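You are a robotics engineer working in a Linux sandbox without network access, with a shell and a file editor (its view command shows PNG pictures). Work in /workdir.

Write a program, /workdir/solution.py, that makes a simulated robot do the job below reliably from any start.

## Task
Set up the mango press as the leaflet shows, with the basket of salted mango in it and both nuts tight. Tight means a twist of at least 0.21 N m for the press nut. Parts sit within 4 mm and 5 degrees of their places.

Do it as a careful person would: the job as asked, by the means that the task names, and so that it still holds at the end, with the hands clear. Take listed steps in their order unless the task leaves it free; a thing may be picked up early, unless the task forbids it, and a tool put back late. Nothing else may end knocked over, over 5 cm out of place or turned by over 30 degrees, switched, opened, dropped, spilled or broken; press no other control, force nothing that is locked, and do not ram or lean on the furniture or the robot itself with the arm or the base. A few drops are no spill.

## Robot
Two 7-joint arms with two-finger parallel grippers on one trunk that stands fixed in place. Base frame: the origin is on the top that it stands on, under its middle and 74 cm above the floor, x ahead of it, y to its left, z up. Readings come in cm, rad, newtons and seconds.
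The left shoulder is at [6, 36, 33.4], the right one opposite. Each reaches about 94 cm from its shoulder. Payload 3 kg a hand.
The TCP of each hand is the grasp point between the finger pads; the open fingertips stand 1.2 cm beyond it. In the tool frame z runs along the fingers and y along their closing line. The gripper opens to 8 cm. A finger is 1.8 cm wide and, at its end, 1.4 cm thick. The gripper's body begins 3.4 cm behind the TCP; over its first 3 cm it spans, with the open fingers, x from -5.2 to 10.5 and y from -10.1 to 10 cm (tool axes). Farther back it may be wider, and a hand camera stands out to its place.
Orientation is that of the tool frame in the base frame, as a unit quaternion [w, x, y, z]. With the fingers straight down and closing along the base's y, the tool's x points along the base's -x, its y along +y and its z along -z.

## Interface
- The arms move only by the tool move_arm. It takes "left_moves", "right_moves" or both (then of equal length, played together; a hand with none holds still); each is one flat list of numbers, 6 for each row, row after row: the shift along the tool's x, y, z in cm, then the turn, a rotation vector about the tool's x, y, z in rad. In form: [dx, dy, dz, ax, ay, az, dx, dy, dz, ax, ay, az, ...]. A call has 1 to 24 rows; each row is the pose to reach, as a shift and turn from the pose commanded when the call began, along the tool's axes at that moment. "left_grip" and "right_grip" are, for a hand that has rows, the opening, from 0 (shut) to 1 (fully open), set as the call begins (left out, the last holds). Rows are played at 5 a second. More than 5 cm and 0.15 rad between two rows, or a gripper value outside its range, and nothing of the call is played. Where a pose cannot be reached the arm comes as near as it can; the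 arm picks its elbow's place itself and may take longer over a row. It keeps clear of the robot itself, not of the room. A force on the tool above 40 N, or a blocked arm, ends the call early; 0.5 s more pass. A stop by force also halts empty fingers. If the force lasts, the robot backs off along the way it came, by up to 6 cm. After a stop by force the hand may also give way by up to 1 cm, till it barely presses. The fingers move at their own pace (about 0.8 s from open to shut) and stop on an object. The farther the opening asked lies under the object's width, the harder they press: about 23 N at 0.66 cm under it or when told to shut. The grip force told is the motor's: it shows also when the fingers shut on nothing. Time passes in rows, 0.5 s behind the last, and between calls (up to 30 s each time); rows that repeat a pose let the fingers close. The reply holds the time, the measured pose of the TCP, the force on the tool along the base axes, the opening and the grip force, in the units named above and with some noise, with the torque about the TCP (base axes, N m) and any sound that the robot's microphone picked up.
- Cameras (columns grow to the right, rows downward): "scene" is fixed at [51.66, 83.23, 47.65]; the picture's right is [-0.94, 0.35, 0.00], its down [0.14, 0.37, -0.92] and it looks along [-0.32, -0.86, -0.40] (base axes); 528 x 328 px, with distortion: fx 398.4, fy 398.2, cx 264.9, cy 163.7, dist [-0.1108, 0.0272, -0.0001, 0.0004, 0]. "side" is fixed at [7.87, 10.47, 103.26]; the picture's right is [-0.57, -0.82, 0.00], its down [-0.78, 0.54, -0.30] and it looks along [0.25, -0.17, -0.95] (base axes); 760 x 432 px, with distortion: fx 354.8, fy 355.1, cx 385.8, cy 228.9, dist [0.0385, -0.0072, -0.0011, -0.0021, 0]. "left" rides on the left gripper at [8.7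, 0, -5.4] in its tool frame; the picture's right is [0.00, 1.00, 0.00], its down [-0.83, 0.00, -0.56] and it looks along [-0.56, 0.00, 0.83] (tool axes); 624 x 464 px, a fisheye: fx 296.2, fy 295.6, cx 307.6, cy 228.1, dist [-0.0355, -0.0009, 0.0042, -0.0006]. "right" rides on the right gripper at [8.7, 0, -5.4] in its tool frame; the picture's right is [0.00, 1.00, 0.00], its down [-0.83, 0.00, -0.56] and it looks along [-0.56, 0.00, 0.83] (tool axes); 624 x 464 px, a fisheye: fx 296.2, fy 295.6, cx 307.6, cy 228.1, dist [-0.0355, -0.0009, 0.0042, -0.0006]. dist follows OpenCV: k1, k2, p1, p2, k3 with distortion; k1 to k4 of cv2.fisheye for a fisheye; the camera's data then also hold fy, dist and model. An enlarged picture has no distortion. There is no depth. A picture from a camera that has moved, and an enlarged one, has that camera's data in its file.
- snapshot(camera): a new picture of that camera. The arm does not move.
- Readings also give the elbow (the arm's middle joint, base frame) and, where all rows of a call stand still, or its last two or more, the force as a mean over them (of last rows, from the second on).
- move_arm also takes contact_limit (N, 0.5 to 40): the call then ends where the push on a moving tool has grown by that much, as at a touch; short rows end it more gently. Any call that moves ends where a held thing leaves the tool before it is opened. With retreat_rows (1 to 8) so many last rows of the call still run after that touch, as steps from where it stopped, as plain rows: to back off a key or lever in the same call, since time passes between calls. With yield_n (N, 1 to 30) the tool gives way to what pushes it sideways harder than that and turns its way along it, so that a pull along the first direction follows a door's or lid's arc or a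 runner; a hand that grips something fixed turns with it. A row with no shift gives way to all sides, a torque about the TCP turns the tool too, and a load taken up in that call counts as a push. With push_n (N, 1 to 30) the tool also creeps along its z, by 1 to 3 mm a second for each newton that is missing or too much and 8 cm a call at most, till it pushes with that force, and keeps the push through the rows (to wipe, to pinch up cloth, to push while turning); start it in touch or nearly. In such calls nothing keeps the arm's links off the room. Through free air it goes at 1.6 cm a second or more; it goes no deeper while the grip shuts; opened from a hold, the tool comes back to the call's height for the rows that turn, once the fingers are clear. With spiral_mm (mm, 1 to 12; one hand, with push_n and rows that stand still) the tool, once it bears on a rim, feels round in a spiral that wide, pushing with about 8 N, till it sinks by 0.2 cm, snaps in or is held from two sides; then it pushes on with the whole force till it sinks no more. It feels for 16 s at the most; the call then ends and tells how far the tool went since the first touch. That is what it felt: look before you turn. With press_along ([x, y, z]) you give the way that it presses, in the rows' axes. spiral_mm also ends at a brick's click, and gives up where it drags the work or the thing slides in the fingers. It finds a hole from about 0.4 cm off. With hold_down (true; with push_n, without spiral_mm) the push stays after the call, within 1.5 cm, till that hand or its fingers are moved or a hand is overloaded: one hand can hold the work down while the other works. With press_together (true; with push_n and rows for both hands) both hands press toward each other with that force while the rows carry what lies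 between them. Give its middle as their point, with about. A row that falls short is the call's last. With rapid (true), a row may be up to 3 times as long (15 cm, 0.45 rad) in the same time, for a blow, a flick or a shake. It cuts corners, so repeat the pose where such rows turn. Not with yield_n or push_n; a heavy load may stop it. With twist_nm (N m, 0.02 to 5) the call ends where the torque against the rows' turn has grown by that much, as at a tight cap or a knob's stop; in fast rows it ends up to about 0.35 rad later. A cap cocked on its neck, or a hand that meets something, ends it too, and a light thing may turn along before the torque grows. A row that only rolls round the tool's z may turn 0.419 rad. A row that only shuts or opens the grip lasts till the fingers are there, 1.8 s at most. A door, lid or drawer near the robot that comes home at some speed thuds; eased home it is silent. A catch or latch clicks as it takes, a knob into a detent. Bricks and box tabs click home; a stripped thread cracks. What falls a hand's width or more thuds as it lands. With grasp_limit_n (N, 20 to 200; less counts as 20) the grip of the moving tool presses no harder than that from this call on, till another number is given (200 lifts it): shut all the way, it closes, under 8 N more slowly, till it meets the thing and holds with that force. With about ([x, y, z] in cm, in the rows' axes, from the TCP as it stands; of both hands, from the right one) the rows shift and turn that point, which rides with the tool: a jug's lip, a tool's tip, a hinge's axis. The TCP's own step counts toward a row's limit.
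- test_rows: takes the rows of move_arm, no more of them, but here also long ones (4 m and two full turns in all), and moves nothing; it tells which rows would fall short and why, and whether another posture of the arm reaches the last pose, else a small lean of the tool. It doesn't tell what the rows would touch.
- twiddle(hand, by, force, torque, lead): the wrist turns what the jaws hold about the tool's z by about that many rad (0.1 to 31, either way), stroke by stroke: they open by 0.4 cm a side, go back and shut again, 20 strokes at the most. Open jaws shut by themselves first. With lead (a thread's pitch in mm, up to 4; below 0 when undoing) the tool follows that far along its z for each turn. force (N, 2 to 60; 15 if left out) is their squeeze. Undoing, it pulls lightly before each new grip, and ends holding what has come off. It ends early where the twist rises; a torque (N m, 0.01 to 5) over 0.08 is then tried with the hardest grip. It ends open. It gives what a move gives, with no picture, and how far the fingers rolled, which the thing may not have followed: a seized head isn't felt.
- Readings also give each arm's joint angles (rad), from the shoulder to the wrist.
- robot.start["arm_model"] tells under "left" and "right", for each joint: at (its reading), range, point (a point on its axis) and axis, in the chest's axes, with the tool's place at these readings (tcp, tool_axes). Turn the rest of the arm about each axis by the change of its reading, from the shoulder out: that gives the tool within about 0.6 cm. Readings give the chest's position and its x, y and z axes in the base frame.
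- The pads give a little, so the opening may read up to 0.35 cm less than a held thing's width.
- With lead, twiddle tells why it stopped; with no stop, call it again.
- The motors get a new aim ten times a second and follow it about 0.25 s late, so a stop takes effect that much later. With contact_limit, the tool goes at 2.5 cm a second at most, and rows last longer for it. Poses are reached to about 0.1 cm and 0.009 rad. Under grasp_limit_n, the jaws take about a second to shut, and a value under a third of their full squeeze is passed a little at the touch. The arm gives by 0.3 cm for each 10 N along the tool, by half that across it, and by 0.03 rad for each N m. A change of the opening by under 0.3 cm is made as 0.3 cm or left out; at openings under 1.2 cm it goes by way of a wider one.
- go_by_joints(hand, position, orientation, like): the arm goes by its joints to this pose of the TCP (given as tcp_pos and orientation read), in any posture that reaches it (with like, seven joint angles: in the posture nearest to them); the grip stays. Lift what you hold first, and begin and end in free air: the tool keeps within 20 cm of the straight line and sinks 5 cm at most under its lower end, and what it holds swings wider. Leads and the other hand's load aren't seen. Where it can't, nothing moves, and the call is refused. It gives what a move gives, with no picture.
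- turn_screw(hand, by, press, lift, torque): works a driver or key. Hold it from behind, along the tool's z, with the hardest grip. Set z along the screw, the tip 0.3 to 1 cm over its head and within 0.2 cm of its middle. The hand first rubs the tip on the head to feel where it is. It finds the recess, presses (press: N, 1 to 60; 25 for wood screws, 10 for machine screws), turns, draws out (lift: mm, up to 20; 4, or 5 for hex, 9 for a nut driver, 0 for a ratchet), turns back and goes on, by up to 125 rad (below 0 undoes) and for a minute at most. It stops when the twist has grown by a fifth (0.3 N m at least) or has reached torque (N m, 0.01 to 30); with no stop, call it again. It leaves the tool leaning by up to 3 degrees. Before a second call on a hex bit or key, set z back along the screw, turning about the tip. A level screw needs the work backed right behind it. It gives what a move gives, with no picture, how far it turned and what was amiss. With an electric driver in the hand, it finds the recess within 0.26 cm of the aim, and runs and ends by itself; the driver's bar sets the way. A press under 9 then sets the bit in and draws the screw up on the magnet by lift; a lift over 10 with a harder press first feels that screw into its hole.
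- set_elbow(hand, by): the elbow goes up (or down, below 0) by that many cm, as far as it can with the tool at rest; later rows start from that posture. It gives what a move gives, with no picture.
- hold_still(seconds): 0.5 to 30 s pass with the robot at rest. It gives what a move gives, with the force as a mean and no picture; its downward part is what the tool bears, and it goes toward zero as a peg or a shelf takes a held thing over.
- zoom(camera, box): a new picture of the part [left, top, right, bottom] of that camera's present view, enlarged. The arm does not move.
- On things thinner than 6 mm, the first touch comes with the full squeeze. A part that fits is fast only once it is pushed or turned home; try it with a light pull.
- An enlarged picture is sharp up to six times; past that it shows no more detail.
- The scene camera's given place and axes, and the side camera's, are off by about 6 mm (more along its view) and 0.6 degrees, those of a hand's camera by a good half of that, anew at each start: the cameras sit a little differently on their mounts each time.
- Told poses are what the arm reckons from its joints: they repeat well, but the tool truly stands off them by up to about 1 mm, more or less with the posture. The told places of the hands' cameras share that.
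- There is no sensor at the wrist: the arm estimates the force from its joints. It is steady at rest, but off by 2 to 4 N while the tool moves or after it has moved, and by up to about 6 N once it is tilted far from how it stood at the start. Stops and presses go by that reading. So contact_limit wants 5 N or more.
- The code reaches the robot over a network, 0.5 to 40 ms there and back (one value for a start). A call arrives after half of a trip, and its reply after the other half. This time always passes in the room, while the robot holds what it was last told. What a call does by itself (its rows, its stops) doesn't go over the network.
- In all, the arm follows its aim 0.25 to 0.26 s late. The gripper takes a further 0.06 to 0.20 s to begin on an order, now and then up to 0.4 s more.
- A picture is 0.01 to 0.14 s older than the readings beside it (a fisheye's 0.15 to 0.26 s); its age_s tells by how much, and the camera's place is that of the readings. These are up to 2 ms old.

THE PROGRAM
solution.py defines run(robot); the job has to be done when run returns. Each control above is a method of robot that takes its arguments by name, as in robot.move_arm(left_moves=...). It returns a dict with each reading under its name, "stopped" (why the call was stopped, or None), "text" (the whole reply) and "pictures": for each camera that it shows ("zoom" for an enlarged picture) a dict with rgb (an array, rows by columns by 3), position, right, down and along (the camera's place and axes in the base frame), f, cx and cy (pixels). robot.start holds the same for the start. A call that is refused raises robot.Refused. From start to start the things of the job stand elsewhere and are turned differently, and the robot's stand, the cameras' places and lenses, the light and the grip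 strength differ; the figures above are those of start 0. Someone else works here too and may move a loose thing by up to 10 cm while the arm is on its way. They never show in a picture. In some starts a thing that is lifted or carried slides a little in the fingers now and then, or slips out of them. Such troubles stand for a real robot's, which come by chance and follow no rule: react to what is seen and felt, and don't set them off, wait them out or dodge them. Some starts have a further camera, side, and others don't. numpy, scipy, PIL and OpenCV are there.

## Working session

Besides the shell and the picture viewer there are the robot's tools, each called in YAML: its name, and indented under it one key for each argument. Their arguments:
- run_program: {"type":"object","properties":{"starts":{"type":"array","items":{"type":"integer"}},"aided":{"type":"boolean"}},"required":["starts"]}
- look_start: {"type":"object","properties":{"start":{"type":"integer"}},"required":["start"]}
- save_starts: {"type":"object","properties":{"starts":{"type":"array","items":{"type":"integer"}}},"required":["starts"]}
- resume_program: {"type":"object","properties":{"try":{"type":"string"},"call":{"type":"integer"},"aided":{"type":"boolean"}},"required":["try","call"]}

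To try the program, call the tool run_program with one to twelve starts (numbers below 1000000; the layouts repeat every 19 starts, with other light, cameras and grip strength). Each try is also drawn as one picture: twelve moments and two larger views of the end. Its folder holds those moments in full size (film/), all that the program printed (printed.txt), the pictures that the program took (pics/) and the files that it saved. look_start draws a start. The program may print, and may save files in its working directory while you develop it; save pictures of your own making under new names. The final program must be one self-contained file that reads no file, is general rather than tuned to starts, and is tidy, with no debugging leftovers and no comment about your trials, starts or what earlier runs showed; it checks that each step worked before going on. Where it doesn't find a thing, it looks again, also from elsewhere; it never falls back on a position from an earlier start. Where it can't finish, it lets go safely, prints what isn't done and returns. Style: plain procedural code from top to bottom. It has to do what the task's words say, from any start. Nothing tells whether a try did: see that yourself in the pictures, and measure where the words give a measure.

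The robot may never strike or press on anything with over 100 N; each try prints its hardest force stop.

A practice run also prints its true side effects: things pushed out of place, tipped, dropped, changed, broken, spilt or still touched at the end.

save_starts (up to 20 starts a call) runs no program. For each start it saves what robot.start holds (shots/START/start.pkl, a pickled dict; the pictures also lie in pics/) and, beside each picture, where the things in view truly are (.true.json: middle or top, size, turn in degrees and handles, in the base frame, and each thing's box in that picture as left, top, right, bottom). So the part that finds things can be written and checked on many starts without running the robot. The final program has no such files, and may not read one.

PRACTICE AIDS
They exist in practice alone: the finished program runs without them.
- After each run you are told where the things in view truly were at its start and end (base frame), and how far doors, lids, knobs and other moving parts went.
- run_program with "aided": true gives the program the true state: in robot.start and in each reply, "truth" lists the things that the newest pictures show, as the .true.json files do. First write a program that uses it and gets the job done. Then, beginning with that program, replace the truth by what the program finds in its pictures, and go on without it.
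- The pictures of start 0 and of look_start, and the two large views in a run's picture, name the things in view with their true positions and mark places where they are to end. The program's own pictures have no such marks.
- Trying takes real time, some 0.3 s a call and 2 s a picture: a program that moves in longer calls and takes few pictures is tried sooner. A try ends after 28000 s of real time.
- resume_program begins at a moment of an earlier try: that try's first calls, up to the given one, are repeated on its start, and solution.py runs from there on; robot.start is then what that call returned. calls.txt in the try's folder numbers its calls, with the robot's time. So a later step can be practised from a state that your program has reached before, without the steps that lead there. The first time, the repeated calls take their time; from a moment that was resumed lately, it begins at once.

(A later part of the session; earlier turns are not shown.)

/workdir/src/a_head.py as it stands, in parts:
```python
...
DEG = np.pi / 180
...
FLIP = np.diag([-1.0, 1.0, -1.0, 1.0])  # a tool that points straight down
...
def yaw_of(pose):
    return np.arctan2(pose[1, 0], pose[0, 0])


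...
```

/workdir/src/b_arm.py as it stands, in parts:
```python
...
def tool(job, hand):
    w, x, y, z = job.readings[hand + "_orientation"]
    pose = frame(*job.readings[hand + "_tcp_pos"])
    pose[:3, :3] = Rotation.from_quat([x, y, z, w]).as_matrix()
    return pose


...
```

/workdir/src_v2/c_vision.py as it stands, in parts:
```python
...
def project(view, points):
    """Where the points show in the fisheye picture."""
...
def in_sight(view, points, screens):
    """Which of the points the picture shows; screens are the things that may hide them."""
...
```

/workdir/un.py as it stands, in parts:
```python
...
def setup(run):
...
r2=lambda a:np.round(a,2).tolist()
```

run_program:
  starts: [110,111,112,113,114,115,116,117,118,119]

```text
start 110: the program ran to its end; ended at 1076 s after 605 calls; force stops 0; side effects: none; picture: runs/063_start110/film.png
truly, at the start (base frame, cm): brine dish middle [33.2, 17.8, 2.1], turned -90.0 degrees; mango basket middle [33.8, -21.2, 4.3], turned -90.0 degrees; pressing plate middle [21.0, 16.8, 2.3], turned -90.0 degrees; pressure block middle [20.0, 24.3, 3.5], turned -76.0 degrees; press bar middle [18.8, -23.9, 1.6], turned -90.0 degrees; press nut middle [18.0, 1.6, 1.5], turned 104.0 degrees; press nut middle [24.5, -32.1, 1.5], turned 87.0 degrees; mango press leaflet middle [55.2, 6.1, 13.3], turned -89.0 degrees; press bed middle [28.0, -1.7, 8.6], turned -90.0 degrees
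truly, at the end (base frame, cm): brine dish middle [28.0, -1.7, 4.2], turned -125.0 degrees; mango basket middle [28.1, -1.7, 6.8], turned -63.0 degrees; pressing plate middle [28.1, -1.7, 10.0], turned -66.0 degrees; pressure block middle [28.1, -1.8, 12.0], turned -82.0 degrees; press bar middle [28.0, -1.7, 14.6], turned -92.0 degrees; press nut middle [27.8, -9.5, 16.1], turned 14.0 degrees; press nut middle [28.2, 6.1, 16.1], turned 62.0 degrees; mango press leaflet middle [55.2, 6.1, 13.3], turned -89.0 degrees
The mango press is set up, and both nuts are tight.

start 111: the program ran to its end; ended at 1747 s after 671 calls; force stops 0; side effects: none; picture: runs/063_start111/film.png
truly, at the start (base frame, cm): brine dish middle [38.4, 22.0, 2.1], turned 11.0 degrees; mango basket middle [38.8, -16.2, 4.3], turned -90.0 degrees; pressing plate middle [23.4, 21.2, 2.3], turned -5.0 degrees; pressure block middle [21.9, 10.6, 3.5], turned 175.0 degrees; press bar middle [23.8, -18.9, 1.6], turned -90.0 degrees; press nut middle [30.0, -13.2, 1.5], turned -90.0 degrees; press nut middle [29.8, -21.4, 1.5], turned -150.0 degrees; mango press leaflet middle [60.6, -4.4, 13.3], turned -91.0 degrees; press bed middle [33.0, 3.3, 8.6], turned -90.0 degrees; press work board middle [33.0, 3.3, 0.4], turned -90.0 degrees
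truly, at the end (base frame, cm): brine dish middle [33.0, 3.3, 4.2], turned -60.0 degrees; mango basket middle [33.1, 3.3, 6.8], turned -60.0 degrees; pressing plate middle [14.0, 22.3, 1.7], turned -165.0 degrees; pressure block middle [21.9, 10.6, 3.5], turned 175.0 degrees; press bar middle [23.8, -18.9, 1.6], turned -90.0 degrees; press nut middle [30.0, -13.2, 1.5], turned -90.0 degrees; press nut middle [29.8, -21.4, 1.5], turned -150.0 degrees; mango press leaflet middle [60.6, -4.4, 13.3], turned -91.0 degrees
Trying the plate again: while lifting the plate: stopped in row 12 (right hand): the held thing left the tool.
Trying the plate again: the plate is no longer where it was.
Trying the plate again: the plate was not found.
Trying the plate again: the plate was not found.
Trying the plate again: the plate was not found.
Trying the plate again: the plate was not found.
Trying the plate again: the plate was not found.
Trying the plate again: the plate was not found.
Trying the plate again: the plate was not found.
Trying the plate again: the plate was not found.
Trying the plate again: the plate was not found.
Trying the plate again: the plate was not found.
Trying the plate again: the plate was not found.
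Trying the plate again: the plate was not found.
Trying the plate again: the plate was not found.
Stopped: the plate was not found. Not done: plate, block, bar, nut, nut.

start 112: the program ran to its end; ended at 1075 s after 663 calls; force stops 0; side effects: none; picture: runs/063_start112/film.png
truly, at the start (base frame, cm): brine dish middle [33.2, 12.8, 2.1], turned -90.0 degrees; mango basket middle [33.8, -26.2, 4.3], turned -90.0 degrees; pressing plate middle [17.0, 18.1, 2.3], turned -179.0 degrees; pressure block middle [32.9, 23.5, 3.5], turned 46.0 degrees; press bar middle [18.8, -28.9, 1.6], turned -90.0 degrees; press nut middle [23.7, -26.8, 1.5], turned -123.0 degrees; press nut middle [23.4, -32.7, 1.5], turned -110.0 degrees; mango press leaflet middle [54.1, -7.9, 13.3], turned -91.0 degrees; press bed middle [28.0, -6.7, 8.6], turned -90.0 degrees; press work board middle [28.0, -6.7, 0.4], turned -90.0 degrees
truly, at the end (base frame, cm): brine dish middle [28.0, -6.7, 4.2], turned -58.0 degrees; mango basket middle [28.1, -6.7, 6.8], turned -63.0 degrees; pressing plate middle [28.2, -6.7, 10.0], turned 174.0 degrees; pressure block middle [28.2, -6.6, 12.0], turned 39.0 degrees; press bar middle [28.0, -6.6, 14.6], turned -91.0 degrees; press nut middle [28.2, 1.2, 16.1], turned -147.0 degrees; press nut middle [27.8, -14.4, 16.1], turned -122.0 degrees; mango press leaflet middle [54.1, -7.9, 13.3], turned -91.0 degrees
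Trying the dish again: while bringing the dish to the press: stopped in row 3 (left hand): the held thing left the tool.
Trying the dish again: the dish has been moved.
The mango press is set up, and both nuts are tight.

start 113: the program ran to its end; ended at 1293 s after 801 calls; force stops 1, the hardest at 57 N; side effects: none; picture: runs/063_start113/film.png
truly, at the start (base frame, cm): brine dish middle [33.2, 27.8, 2.1], turned -90.0 degrees; mango basket middle [33.7, -9.5, 4.3], turned -111.0 degrees; pressing plate middle [22.2, 24.8, 2.3], turned -76.0 degrees; pressure block middle [31.6, 37.1, 3.5], turned -137.0 degrees; press bar middle [17.3, -17.4, 1.6], turned 109.0 degrees; press nut middle [25.0, -12.5, 1.5], turned -75.0 degrees; press nut middle [31.4, -22.1, 1.5], turned 158.0 degrees; mango press leaflet middle [55.3, 9.6, 13.3], turned -90.0 degrees; press bed middle [28.0, 8.3, 8.6], turned -90.0 degrees
truly, at the end (base frame, cm): brine dish middle [28.1, 8.4, 4.2], turned -61.0 degrees; mango basket middle [28.1, 8.3, 6.8], turned -35.0 degrees; pressing plate middle [28.2, 8.2, 10.0], turned -36.0 degrees; pressure block middle [28.1, 8.2, 12.0], turned -142.0 degrees; press bar middle [28.1, 8.3, 14.6], turned 89.0 degrees; press nut middle [28.0, 0.5, 16.1], turned 94.0 degrees; press nut middle [28.1, 16.1, 16.1], turned -142.0 degrees; mango press leaflet middle [55.3, 9.6, 13.3], turned -90.0 degrees
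Trying the dish again: while lifting the dish: stopped in row 7 (right hand): the held thing left the tool.
Trying the dish again: the dish has been moved.
Trying the nut again: while bringing the nut to the press: stopped in row 4 (left hand): the held thing left the tool.
Trying the nut again: the nut has been moved.
Trying the nut again: while lifting the nut: stopped in row 4 (left hand): the held thing left the tool.
Trying the nut again: the nut lay upside down.
The mango press is set up, and both nuts are tight.

start 114: the program ran to its end; ended at 1207 s after 773 calls; force stops 0; side effects: none; picture: runs/063_start114/film.png
truly, at the start (base frame, cm): brine dish middle [38.2, 22.8, 2.1], turned -90.0 degrees; mango basket middle [38.8, -16.2, 4.3], turned -90.0 degrees; pressing plate middle [26.0, 23.5, 2.3], turned 113.0 degrees; pressure block middle [41.0, 32.1, 3.5], turned -174.0 degrees; press bar middle [23.8, -18.9, 1.6], turned -90.0 degrees; press nut middle [28.8, -26.6, 1.5], turned 44.0 degrees; press nut middle [41.6, -27.4, 1.5], turned -121.0 degrees; mango press leaflet middle [58.2, 4.0, 13.3], turned -86.0 degrees; press bed middle [33.0, 3.3, 8.6], turned -90.0 degrees; press work board middle [33.0, 3.3, 0.4], turned -90.0 degrees
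truly, at the end (base frame, cm): brine dish middle [33.0, 3.3, 4.2], turned -50.0 degrees; mango basket middle [33.1, 3.2, 6.8], turned -89.0 degrees; pressing plate middle [33.1, 3.2, 10.0], turned 123.0 degrees; pressure block middle [33.1, 3.3, 12.0], turned 155.0 degrees; press bar middle [33.0, 3.2, 14.6], turned -90.0 degrees; press nut middle [33.1, 11.1, 16.1], turned 35.0 degrees; press nut middle [32.9, -4.5, 16.1], turned -68.0 degrees; mango press leaflet middle [58.2, 4.0, 13.3], turned -86.0 degrees
Trying the dish again: while lifting the dish: stopped in row 6 (right hand): the held thing left the tool.
Trying the dish again: the dish has been moved.
Trying the block again: while lifting the block: stopped in row 12 (left hand): the held thing left the tool.
Trying the nut again: while bringing the nut to the press: stopped in row 5 (right hand): the held thing left the tool.
Trying the nut again: the nut has been moved.
Trying the nut again: while bringing the nut to the press: stopped in row 9 (right hand): the held thing left the tool.
Trying the nut again: the nut has been moved.
The mango press is set up, and both nuts are tight.

start 115: the program ran to its end; ended at 1222 s after 774 calls; force stops 0; side effects: none; picture: runs/063_start115/film.png
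truly, at the start (base frame, cm): brine dish middle [38.2, 22.8, 2.1], turned -90.0 degrees; mango basket middle [38.8, -16.2, 4.3], turned -90.0 degrees; pressing plate middle [27.1, 23.9, 2.3], turned -175.0 degrees; pressure block middle [26.8, 33.9, 3.5], turned 39.0 degrees; press bar middle [23.8, -18.9, 1.6], turned -90.0 degrees; press nut middle [22.0, -1.2, 1.5], turned 27.0 degrees; press nut middle [31.2, -11.7, 1.5], turned -154.0 degrees; mango press leaflet middle [58.2, 2.5, 13.3], turned -95.0 degrees; press bed middle [33.0, 3.3, 8.6], turned -90.0 degrees; press work board middle [33.0, 3.3, 0.4], turned -90.0 degrees
truly, at the end (base frame, cm): brine dish middle [33.0, 3.3, 4.2], turned -169.0 degrees; mango basket middle [33.0, 3.3, 6.8], turned -62.0 degrees; pressing plate middle [33.1, 3.3, 10.0], turned 154.0 degrees; pressure block middle [33.0, 3.3, 12.0], turned 49.0 degrees; press bar middle [32.9, 3.3, 14.6], turned -91.0 degrees; press nut middle [32.9, -4.5, 16.1], turned 87.0 degrees; press nut middle [33.0, 11.1, 16.1], turned -156.0 degrees; mango press leaflet middle [58.2, 2.5, 13.3], turned -95.0 degrees
Trying the dish again: while bringing the dish to the press: stopped in row 3 (right hand): the held thing left the tool.
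Trying the dish again: the dish has been moved.
Trying the plate again: while bringing the plate to the press: stopped in row 9 (right hand): the held thing left the tool.
Trying the plate again: the plate has been moved.
Trying the nut again: while lifting the nut: stopped in row 6 (right hand): the held thing left the tool.
Trying the nut again: the nut has been moved.
Trying the nut again: while lifting the nut: stopped in row 7 (right hand): the held thing left the tool.
The mango press is set up, and both nuts are tight.

start 116: the program ran to its end; ended at 1153 s after 717 calls; force stops 0; side effects: none; picture: runs/063_start116/film.png
truly, at the start (base frame, cm): brine dish middle [38.2, 17.8, 2.1], turned -90.0 degrees; mango basket middle [38.8, -21.2, 4.3], turned -90.0 degrees; pressing plate middle [23.8, 16.2, 2.3], turned -34.0 degrees; pressure block middle [23.0, 27.1, 3.5], turned -172.0 degrees; press bar middle [23.8, -23.9, 1.6], turned -90.0 degrees; press nut middle [28.6, -21.6, 1.5], turned -103.0 degrees; press nut middle [40.9, -32.0, 1.5], turned -165.0 degrees; mango press leaflet middle [59.6, 3.7, 13.3], turned -95.0 degrees
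truly, at the end (base frame, cm): brine dish middle [32.9, -1.8, 4.2], turned -125.0 degrees; mango basket middle [32.9, -1.8, 6.8], turned -108.0 degrees; pressing plate middle [32.8, -1.8, 10.0], turned -3.0 degrees; pressure block middle [32.8, -1.9, 12.0], turned -164.0 degrees; press bar middle [32.9, -1.8, 14.6], turned -91.0 degrees; press nut middle [33.0, 6.0, 16.1], turned -95.0 degrees; press nut middle [32.8, -9.5, 16.1], turned -143.0 degrees; mango press leaflet middle [59.6, 3.7, 13.3], turned -95.0 degrees
Trying the dish again: while lifting the dish: stopped in row 6 (left hand): the held thing left the tool.
Trying the dish again: the dish has been moved.
Trying the basket again: while lifting the basket: stopped in row 5 (left hand): the held thing left the tool.
Trying the basket again: the basket has been moved.
Trying the plate again: while lifting the plate: stopped in row 6 (right hand): the held thing left the tool.
Trying the nut again: while lifting the nut: stopped in row 7 (left hand): the held thing left the tool.
Trying the nut again: the nut has been moved.
The mango press is set up, and both nuts are tight.

start 117: the program ran to its end; ended at 1153 s after 674 calls; force stops 1, the hardest at 40 N; side effects: none; picture: runs/063_start117/film.png
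truly, at the start (base frame, cm): brine dish middle [38.2, 22.8, 2.1], turned -90.0 degrees; mango basket middle [38.8, -16.2, 4.3], turned -90.0 degrees; pressing plate middle [26.0, 21.8, 2.3], turned -90.0 degrees; pressure block middle [22.2, 13.8, 3.5], turned -158.0 degrees; press bar middle [23.8, -18.9, 1.6], turned -90.0 degrees; press nut middle [22.4, -3.8, 1.5], turned 80.0 degrees; press nut middle [30.5, -25.7, 1.5], turned -90.0 degrees; mango press leaflet middle [56.8, -4.5, 13.3], turned -89.0 degrees
truly, at the end (base frame, cm): brine dish middle [33.0, 3.2, 4.2], turned -79.0 degrees; mango basket middle [33.1, 3.3, 6.8], turned -91.0 degrees; pressing plate middle [33.1, 3.3, 10.0], turned -65.0 degrees; pressure block middle [33.1, 3.2, 12.0], turned -109.0 degrees; press bar middle [33.1, 3.2, 14.6], turned -91.0 degrees; press nut middle [32.9, -4.6, 16.1], turned -27.0 degrees; press nut middle [33.2, 11.0, 16.1], turned -103.0 degrees; mango press leaflet middle [56.8, -4.5, 13.3], turned -89.0 degrees
Trying the bar again: while lifting the bar: stopped in row 6 (left hand): the held thing left the tool.
Trying the nut again: while lifting the nut: stopped in row 8 (left hand): the held thing left the tool.
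Trying the nut again: the nut has been moved.
Trying the nut again: the nut lay upside down.
The mango press is set up, and both nuts are tight.

start 118: the program ran to its end; ended at 2063 s after 777 calls; force stops 0; side effects: none; picture: runs/063_start118/film.png
truly, at the start (base frame, cm): brine dish middle [38.2, 22.8, 2.1], turned -90.0 degrees; mango basket middle [40.3, -16.1, 4.3], turned -113.0 degrees; pressing plate middle [24.0, 22.7, 2.3], turned 83.0 degrees; pressure block middle [21.3, 32.7, 3.5], turned -58.0 degrees; press bar middle [23.8, -18.9, 1.6], turned -90.0 degrees; press nut middle [29.5, -23.6, 1.5], turned -26.0 degrees; press nut middle [39.0, -26.3, 1.5], turned 78.0 degrees; mango press leaflet middle [58.7, 0.0, 13.3], turned -87.0 degrees; press bed middle [33.0, 3.3, 8.6], turned -90.0 degrees; press work board middle [33.0, 3.3, 0.4], turned -90.0 degrees
truly, at the end (base frame, cm): brine dish middle [33.0, 3.3, 4.2], turned 167.0 degrees; mango basket middle [33.0, 3.2, 6.8], turned -98.0 degrees; pressing plate middle [33.0, 3.3, 10.0], turned 77.0 degrees; pressure block middle [16.3, 27.4, 2.0], turned 7.0 degrees; press bar middle [23.8, -18.9, 1.6], turned -90.0 degrees; press nut middle [29.5, -23.6, 1.5], turned -26.0 degrees; press nut middle [39.0, -26.3, 1.5], turned 78.0 degrees; mango press leaflet middle [58.7, 0.0, 13.3], turned -87.0 degrees
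Trying the dish again: the dish is no longer where it was.
Trying the block again: while lifting the block: stopped in row 6 (right hand): the held thing left the tool.
Trying the block again: the block has been moved.
Trying the block again: neither hand can get at the block.
Trying the block again: the block was not found.
Trying the block again: the block was not found.
Trying the block again: the block was not found.
Trying the block again: neither hand can get at the block.
Trying the block again: the block was not found.
Trying the block again: neither hand can get at the block.
Trying the block again: the block was not found.
Trying the block again: the block was not found.
Trying the block again: the block was not found.
Trying the block again: the block was not found.
Trying the block again: the block was not found.
Trying the block again: the block was not found.
Stopped: the block was not found. Not done: block, bar, nut, nut.

start 119: the program ran to its end; ended at 1047 s after 596 calls; force stops 0; side effects: none; picture: runs/063_start119/film.png
truly, at the start (base frame, cm): brine dish middle [38.2, 22.8, 2.1], turned -90.0 degrees; mango basket middle [38.8, -16.2, 4.3], turned -90.0 degrees; pressing plate middle [26.5, 19.8, 2.3], turned 81.0 degrees; pressure block middle [22.1, 10.9, 3.5], turned -45.0 degrees; press bar middle [23.8, -26.6, 1.6], turned 55.0 degrees; press nut middle [23.1, -2.6, 1.5], turned 125.0 degrees; press nut middle [33.6, -26.1, 1.5], turned 171.0 degrees; mango press leaflet middle [57.9, 9.7, 13.3], turned -89.0 degrees
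truly, at the end (base frame, cm): brine dish middle [33.0, 3.3, 4.2], turned -78.0 degrees; mango basket middle [32.8, 3.4, 6.8], turned -91.0 degrees; pressing plate middle [32.8, 3.3, 10.0], turned 106.0 degrees; pressure block middle [32.8, 3.3, 12.0], turned 6.0 degrees; press bar middle [32.9, 3.3, 14.6], turned 90.0 degrees; press nut middle [32.8, -4.4, 16.1], turned 10.0 degrees; press nut middle [33.0, 11.2, 16.1], turned 154.0 degrees; mango press leaflet middle [57.9, 9.7, 13.3], turned -89.0 degrees
The mango press is set up, and both nuts are tight.
```

```bash
cd /workdir; cmp solution.py final_v2.py && echo same; cat un.py; ls runs/063_start111/pics | grep png | wc -l; ls runs/063_start111/pics | grep png | sed -n 20,50p | tr '\n' ' '; ls runs/063_start111/film
```

```text
same
"""views from an unaided run's pictures"""
import ds,json,glob,os,numpy as np,cv2
globals().update(ds.src('a_head','b_arm','c_vision','d_job'))
def told(p):
    T=np.eye(4); T[:3]=np.column_stack([p[k] for k in("right","down","along","position")]); return T
def getpic(f):
    j=json.load(open(f[:-4]+'.json')); j['rgb']=cv2.imread(f)[:,:,::-1].copy(); return j
_l=ds.load('runs/048_start88'); CAM={l['hand']:inverse(l['tool'])@told(l['pic']) for l in _l[:2]}
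def setup(run):
    F=sorted(f for f in glob.glob(f'runs/{run}/pics/*.png') if not os.path.basename(f).startswith('000'))
    job=Record(mount={h:np.eye(4) for h in HANDS},white={h:np.ones(3) for h in HANDS},built=[],loose=[],upset=None)
    def V(f,w=8):
        if not f.endswith('png'): f=glob.glob(f'runs/{run}/pics/{f}_*.png')[0]
        h='left' if 'left' in f else 'right'; p=getpic(f); return make_view(p,job.mount[h],job.white[h],told(p)@inverse(CAM[h]),w)
    S=[V(f) for f in F[:2]]; job.board=find_base(S,'board')
    for h,v in zip(HANDS,S): job.white[h]=v.white=board_colour(v,job.board)
    job.bed=find_base(S,'bed')
    for h,v,fs in (('right',S[1],F[2:5]),('left',S[0],F[5:8])):
        job.mount[h],job.bed,job.board,s=calibrate([v]+[V(f) for f in fs],job.bed,job.board)
    return job,V
def seat(name,y=0): return frame(0,y,PARTS[name].seat-BOARD_TOP,90*DEG)
r2=lambda a:np.round(a,2).tolist()
113
112_left.png 120_left.png 127_left.png 131_left.png 137_left.png 145_left.png 149_left.png 160_right.png 168_right.png 186_right.png 191_left.png 193_right.png 202_right.png 210_right.png 219_left.png 228_right.png 233_left.png 235_right.png 244_right.png 252_right.png 261_left.png 270_right.png 275_left.png 277_right.png 286_right.png 292_right.png 300_left.png 308_right.png 313_left.png 315_right.png 323_right.png 00_0s.png
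01_38s.png
02_97s.png
03_142s.png
04_203s.png
05_371s.png
06_538s.png
07_863s.png
08_1019s.png
09_1199s.png
10_1488s.png
11_1747s.png
```

View /workdir/runs/063_start111/film.png

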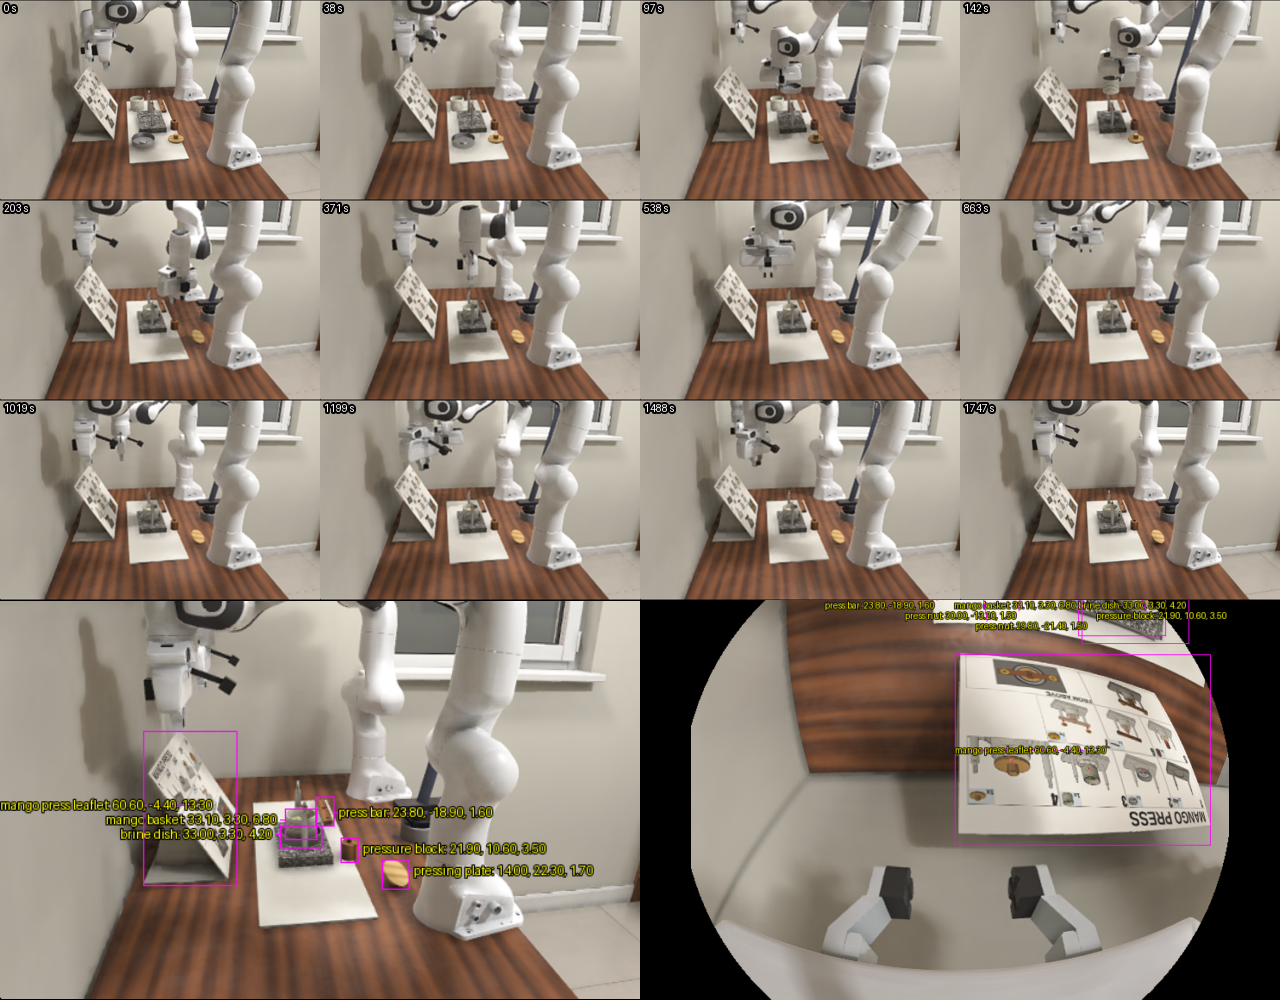

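View /workdir/runs/063_start118/film.png

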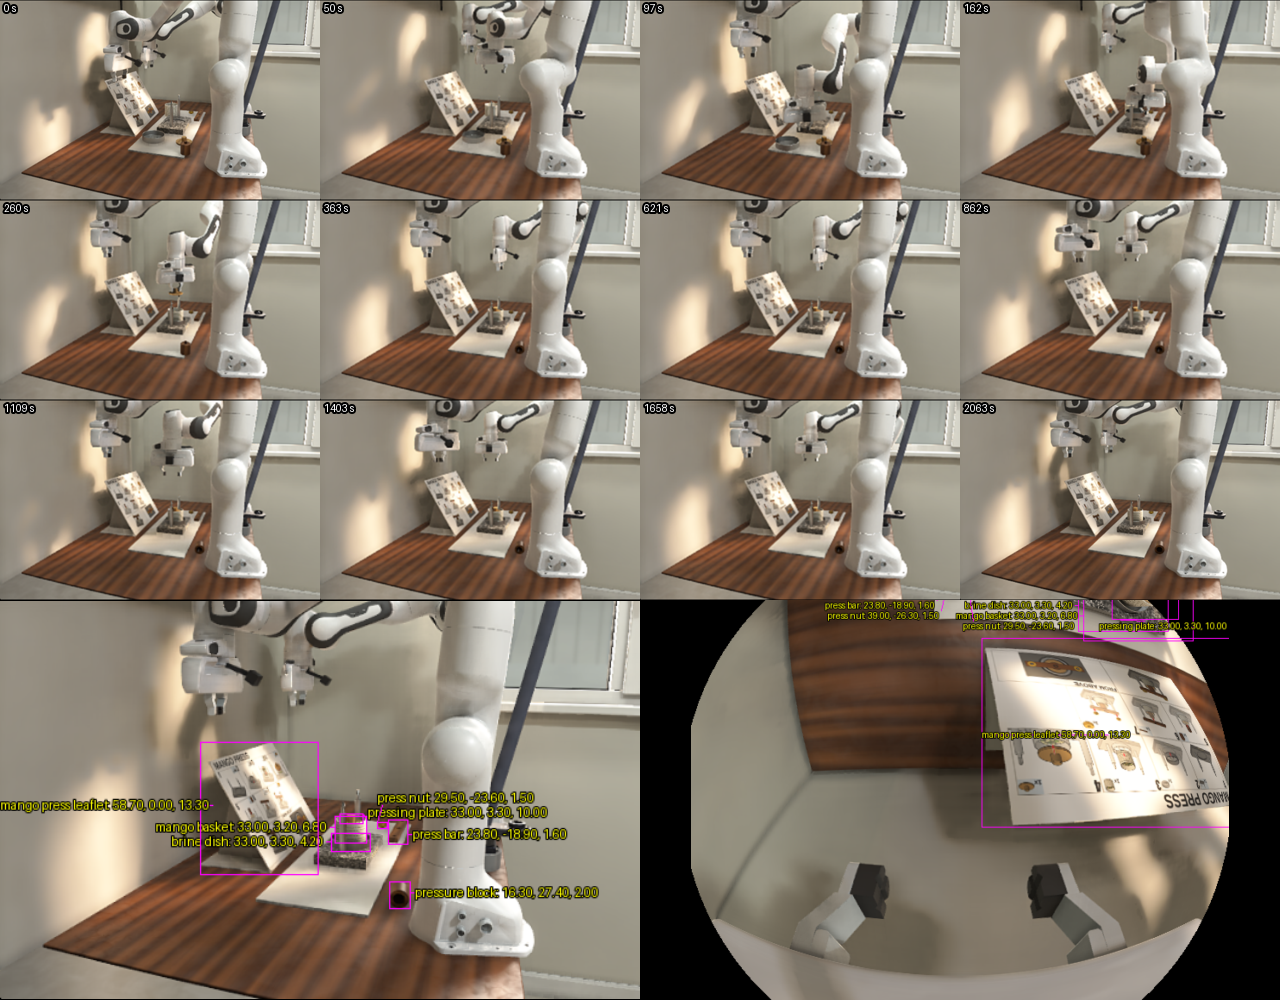

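```bash
cd /workdir && cat mont.py; for r in 111 118; do echo $r; ls runs/063_start$r/pics | grep png | sed -n 22,70p | tr '\n' ' '; echo; done; cat > t_proj.py <<'E'
import sys
from un import *
run=sys.argv[1]; P=np.array(eval(sys.argv[2])); a,b=int(sys.argv[3]),int(sys.argv[4])
job,V=setup(run)
F=[f for f in sorted(glob.glob(f'runs/{run}/pics/*.png')) if a<=int(os.path.basename(f)[:3])<=b]
tiles=[]
for f in F:
    v=V(f); px=project(v,P[None])[0]; ok=in_sight(v,P[None],[])[0]
    print(os.path.basename(f),r2(v.tool[:3,3]),round(yaw_of(v.tool@FLIP)/DEG),r2(px),ok,'dist',round(np.linalg.norm(v.eye[:3,3]-P)))
    if ok:
        im=cv2.copyMakeBorder(cv2.imread(f),60,60,60,60,0); x,y=np.rint(px).astype(int)+60
        t=cv2.resize(im[y-55:y+55,x-55:x+55],(275,275),interpolation=cv2.INTER_CUBIC); cv2.putText(t,os.path.basename(f)[:-4],(3,14),0,.5,(0,255,255)); tiles.append(t)
tiles=tiles[:8]; tiles+=[0*tiles[0]]*(-len(tiles)%4)
cv2.imwrite(sys.argv[5],np.vstack([np.hstack(tiles[i:i+4]) for i in range(0,len(tiles),4)]))
E
python3 t_proj.py 063_start111 "[14,22.3,2]" 160 250 a.png
```

```text
import cv2,numpy as np,sys
d=sys.argv[1]; n=int(sys.argv[2]); names=sys.argv[3:]
ims=[]
for a in names:
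    im=cv2.imread(f'{d}/{a}.png')
    if im is None: im=np.zeros((624,624,3),np.uint8)
    im=np.ascontiguousarray(im[::-1,::-1])
    im=cv2.copyMakeBorder(im,0,max(0,624-im.shape[0]),0,max(0,624-im.shape[1]),0)[:624,:624].copy()
    cv2.putText(im,a,(5,20),0,0.7,(0,255,255),2); ims.append(im)
while len(ims)%n: ims.append(np.zeros_like(ims[0]))
cv2.imwrite('m.png',np.vstack([np.hstack(ims[i:i+n]) for i in range(0,len(ims),n)]))
111
127_left.png 131_left.png 137_left.png 145_left.png 149_left.png 160_right.png 168_right.png 186_right.png 191_left.png 193_right.png 202_right.png 210_right.png 219_left.png 228_right.png 233_left.png 235_right.png 244_right.png 252_right.png 261_left.png 270_right.png 275_left.png 277_right.png 286_right.png 292_right.png 300_left.png 308_right.png 313_left.png 315_right.png 323_right.png 331_right.png 339_left.png 348_right.png 353_left.png 355_right.png 363_right.png 371_right.png 379_left.png 388_right.png 392_left.png 394_right.png 403_right.png 410_right.png 419_left.png 427_right.png 432_left.png 434_right.png 442_right.png 448_right.png 456_left.png 
118
139_left.png 143_left.png 149_left.png 157_left.png 167_left.png 170_left.png 176_left.png 183_left.png 188_left.png 202_right.png 207_right.png 216_right.png 220_right.png 224_right.png 231_right.png 236_right.png 265_right.png 273_right.png 313_right.png 325_left.png 327_right.png 336_right.png 343_right.png 352_left.png 361_right.png 366_left.png 368_right.png 376_right.png 384_right.png 393_left.png 402_right.png 407_left.png 409_right.png 417_right.png 425_right.png 434_left.png 442_right.png 447_left.png 449_right.png 457_right.png 465_right.png 473_left.png 482_right.png 486_left.png 488_right.png 497_right.png 504_right.png 513_left.png 521_right.png 
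160_right.png [23.21, 21.24, 21.1] 120 [384.77, 204.98] True dist 29
168_right.png [23.23, 21.18, 6.25] 120 [431.1, 328.84] False dist 19
186_right.png [23.15, 21.17, 21.02] 120 [383.98, 206.96] True dist 29
191_left.png [43.96, 27.1, 33.98] -90 [119.03, 163.24] True dist 50
193_right.png [43.85, -27.05, 34.07] 90 [428.92, 336.33] False dist 75
202_right.png [34.94, -13.51, 29.98] 0 [561.9, 24.03] False dist 51
210_right.png [34.84, 20.56, 29.98] 0 [326.04, -42.8] False dist 36
219_left.png [32.9, -4.32, 30.12] -90 [151.89, -57.54] False dist 43
228_right.png [32.84, 11.46, 30.2] 90 [440.24, 205.73] True dist 43
233_left.png [43.98, 27.15, 34.02] -90 [120.72, 162.21] True dist 50
235_right.png [43.86, -26.94, 34.02] 90 [430.27, 336.77] False dist 75
244_right.png [34.91, -13.45, 30.07] 0 [559.63, 23.0] False dist 51
```

```bash
cd /workdir && python3 t_proj.py 063_start118 "[16.3,27.4,2]" 260 365 b.png && python3 -c "
import cv2,numpy as np
cv2.imwrite('m.png',np.vstack([cv2.imread('a.png')[:275],cv2.imread('b.png')]))"
```

```text
265_right.png [23.77, 29.73, 22.04] 135 [384.06, 139.49] True dist 28
273_right.png [21.88, 31.75, 8.8] 135 [442.65, 219.84] True dist 16
313_right.png [23.93, 29.82, 22.11] 135 [387.08, 139.72] True dist 28
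325_left.png [43.9, 27.02, 34.03] -90 [122.9, 134.66] True dist 47
327_right.png [43.98, -27.08, 33.94] 90 [416.6, 349.3] False dist 78
336_right.png [34.96, -13.84, 30.07] 0 [583.81, 47.78] False dist 54
343_right.png [34.9, 20.14, 29.93] 0 [379.69, -26.92] False dist 35
352_left.png [32.85, -4.74, 30.14] -90 [170.14, -90.55] False dist 44
361_right.png [32.93, 11.05, 30.06] 90 [420.94, 237.69] True dist 45
```

View /workdir/m.png

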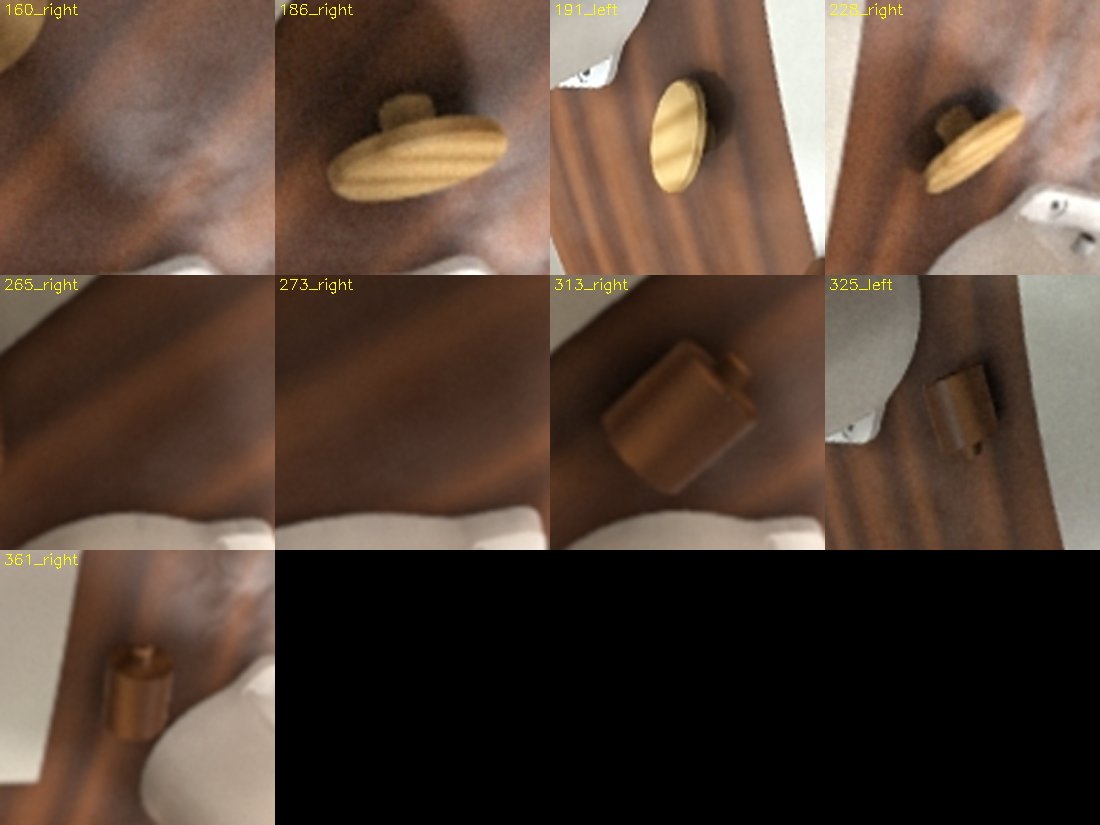

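```bash
cd /workdir && for r in 117 113; do echo == $r; python3 - $r <<'E'
import sys
L=[l.split() for l in open(f'/workdir/runs/063_start{sys.argv[1]}/calls.txt')]
idx=[i for i in range(len(L)-2) if L[i][3]=='go_by_joints']
out=[];prev=0
# handover = two go_by_joints close together late in the run
for i in idx: out.append(f"{L[i][0]}@{L[i][1]}")
print(' '.join(out))
E
done; grep -h "40 N\|above" runs/03[3-9]_*/log.txt runs/04*/log.txt runs/05*/log.txt runs/061*/log.txt 2>/dev/null | cut -c1-200 | head; ls chaos* src/t_* 2>/dev/null; cat src/t_flip.py; ls runs/063_start117/film runs/063_start113/film
```

```text
== 117
2@3.5 3@6.3 12@18.2 15@22.0 52@73.5 56@80.0 180@225.3 442@684.9 495@756.0 497@760.7 509@781.4 511@787.0
== 113
2@3.5 3@6.7 12@18.6 15@22.4 30@37.3 31@39.9 40@51.6 43@55.4 83@108.5 474@720.1 598@869.8 600@874.3 612@894.9 614@900.4 685@989.8 702@1072.8 715@1152.6
src/t_check.py
src/t_curve.py
src/t_elb.py
src/t_elbow.py
src/t_elbow2.py
src/t_flip.py
src/t_lay.py
src/t_lift.py
src/t_park.py
src/t_reach.py
src/t_rim.py
src/t_rim2.py
src/t_twist.py
src/t_weak.py

def restore(robot,run,i):
    l=pickle.load(open(f'/workdir/runs/{run}/log.pkl','rb'))
    mount={h:[e['mount'] for e in l[:i] if e['hand']==h][-1] for h in HANDS}
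    e=l[i-1]
    return Record(robot=robot,readings=robot.start,hand=e['hand'],mount=mount,board=e['board'],bed=e['bed'],loose=e['loose'],built=e['built'],barred=[],carried=e['plan'] and Record(**e['plan']))
def run(robot):
    job=restore(robot,'032_start69',66); plan=job.carried
    call(job,'hold_still',seconds=0.5)
    print(is_upturned(look(job,job.hand),plan.hold))
    _sj=set_jaws
    def sj(job,hand,w,force=200):
        _sj(job,hand,w,force)
        if tilt_of(tool(job,hand))>1: look(job,hand); say('jaws',hand,w,opening(job,hand),[(r2(tool(job,h)[:3,3]),job.readings[h+'_wrist_force']) for h in HANDS])
    globals()['set_jaws']=sj
    turn_over(job,plan); let_go(job)
    real=is_upturned; n=[0]
    def fake(*a):
        n[0]+=1; r=real(*a); say('UPTURNED',r); return r or n[0]==1
    globals()['is_upturned']=fake
    print([(a,r2(p[:3,3])) for a,p in job.built])
    build(job,'nut',-POST)
    search(job,survey(job))
    travel(job, job.hand, aside(job.hand))
runs/063_start113/film:
00_0s.png
01_37s.png
02_77s.png
03_126s.png
04_175s.png
05_248s.png
06_349s.png
07_588s.png
08_809s.png
09_946s.png
10_1145s.png
11_1293s.png

runs/063_start117/film:
00_0s.png
01_38s.png
02_69s.png
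03_108s.png
04_155s.png
05_198s.png
06_284s.png
07_359s.png
08_621s.png
09_856s.png
10_1007s.png
11_1153s.png
```

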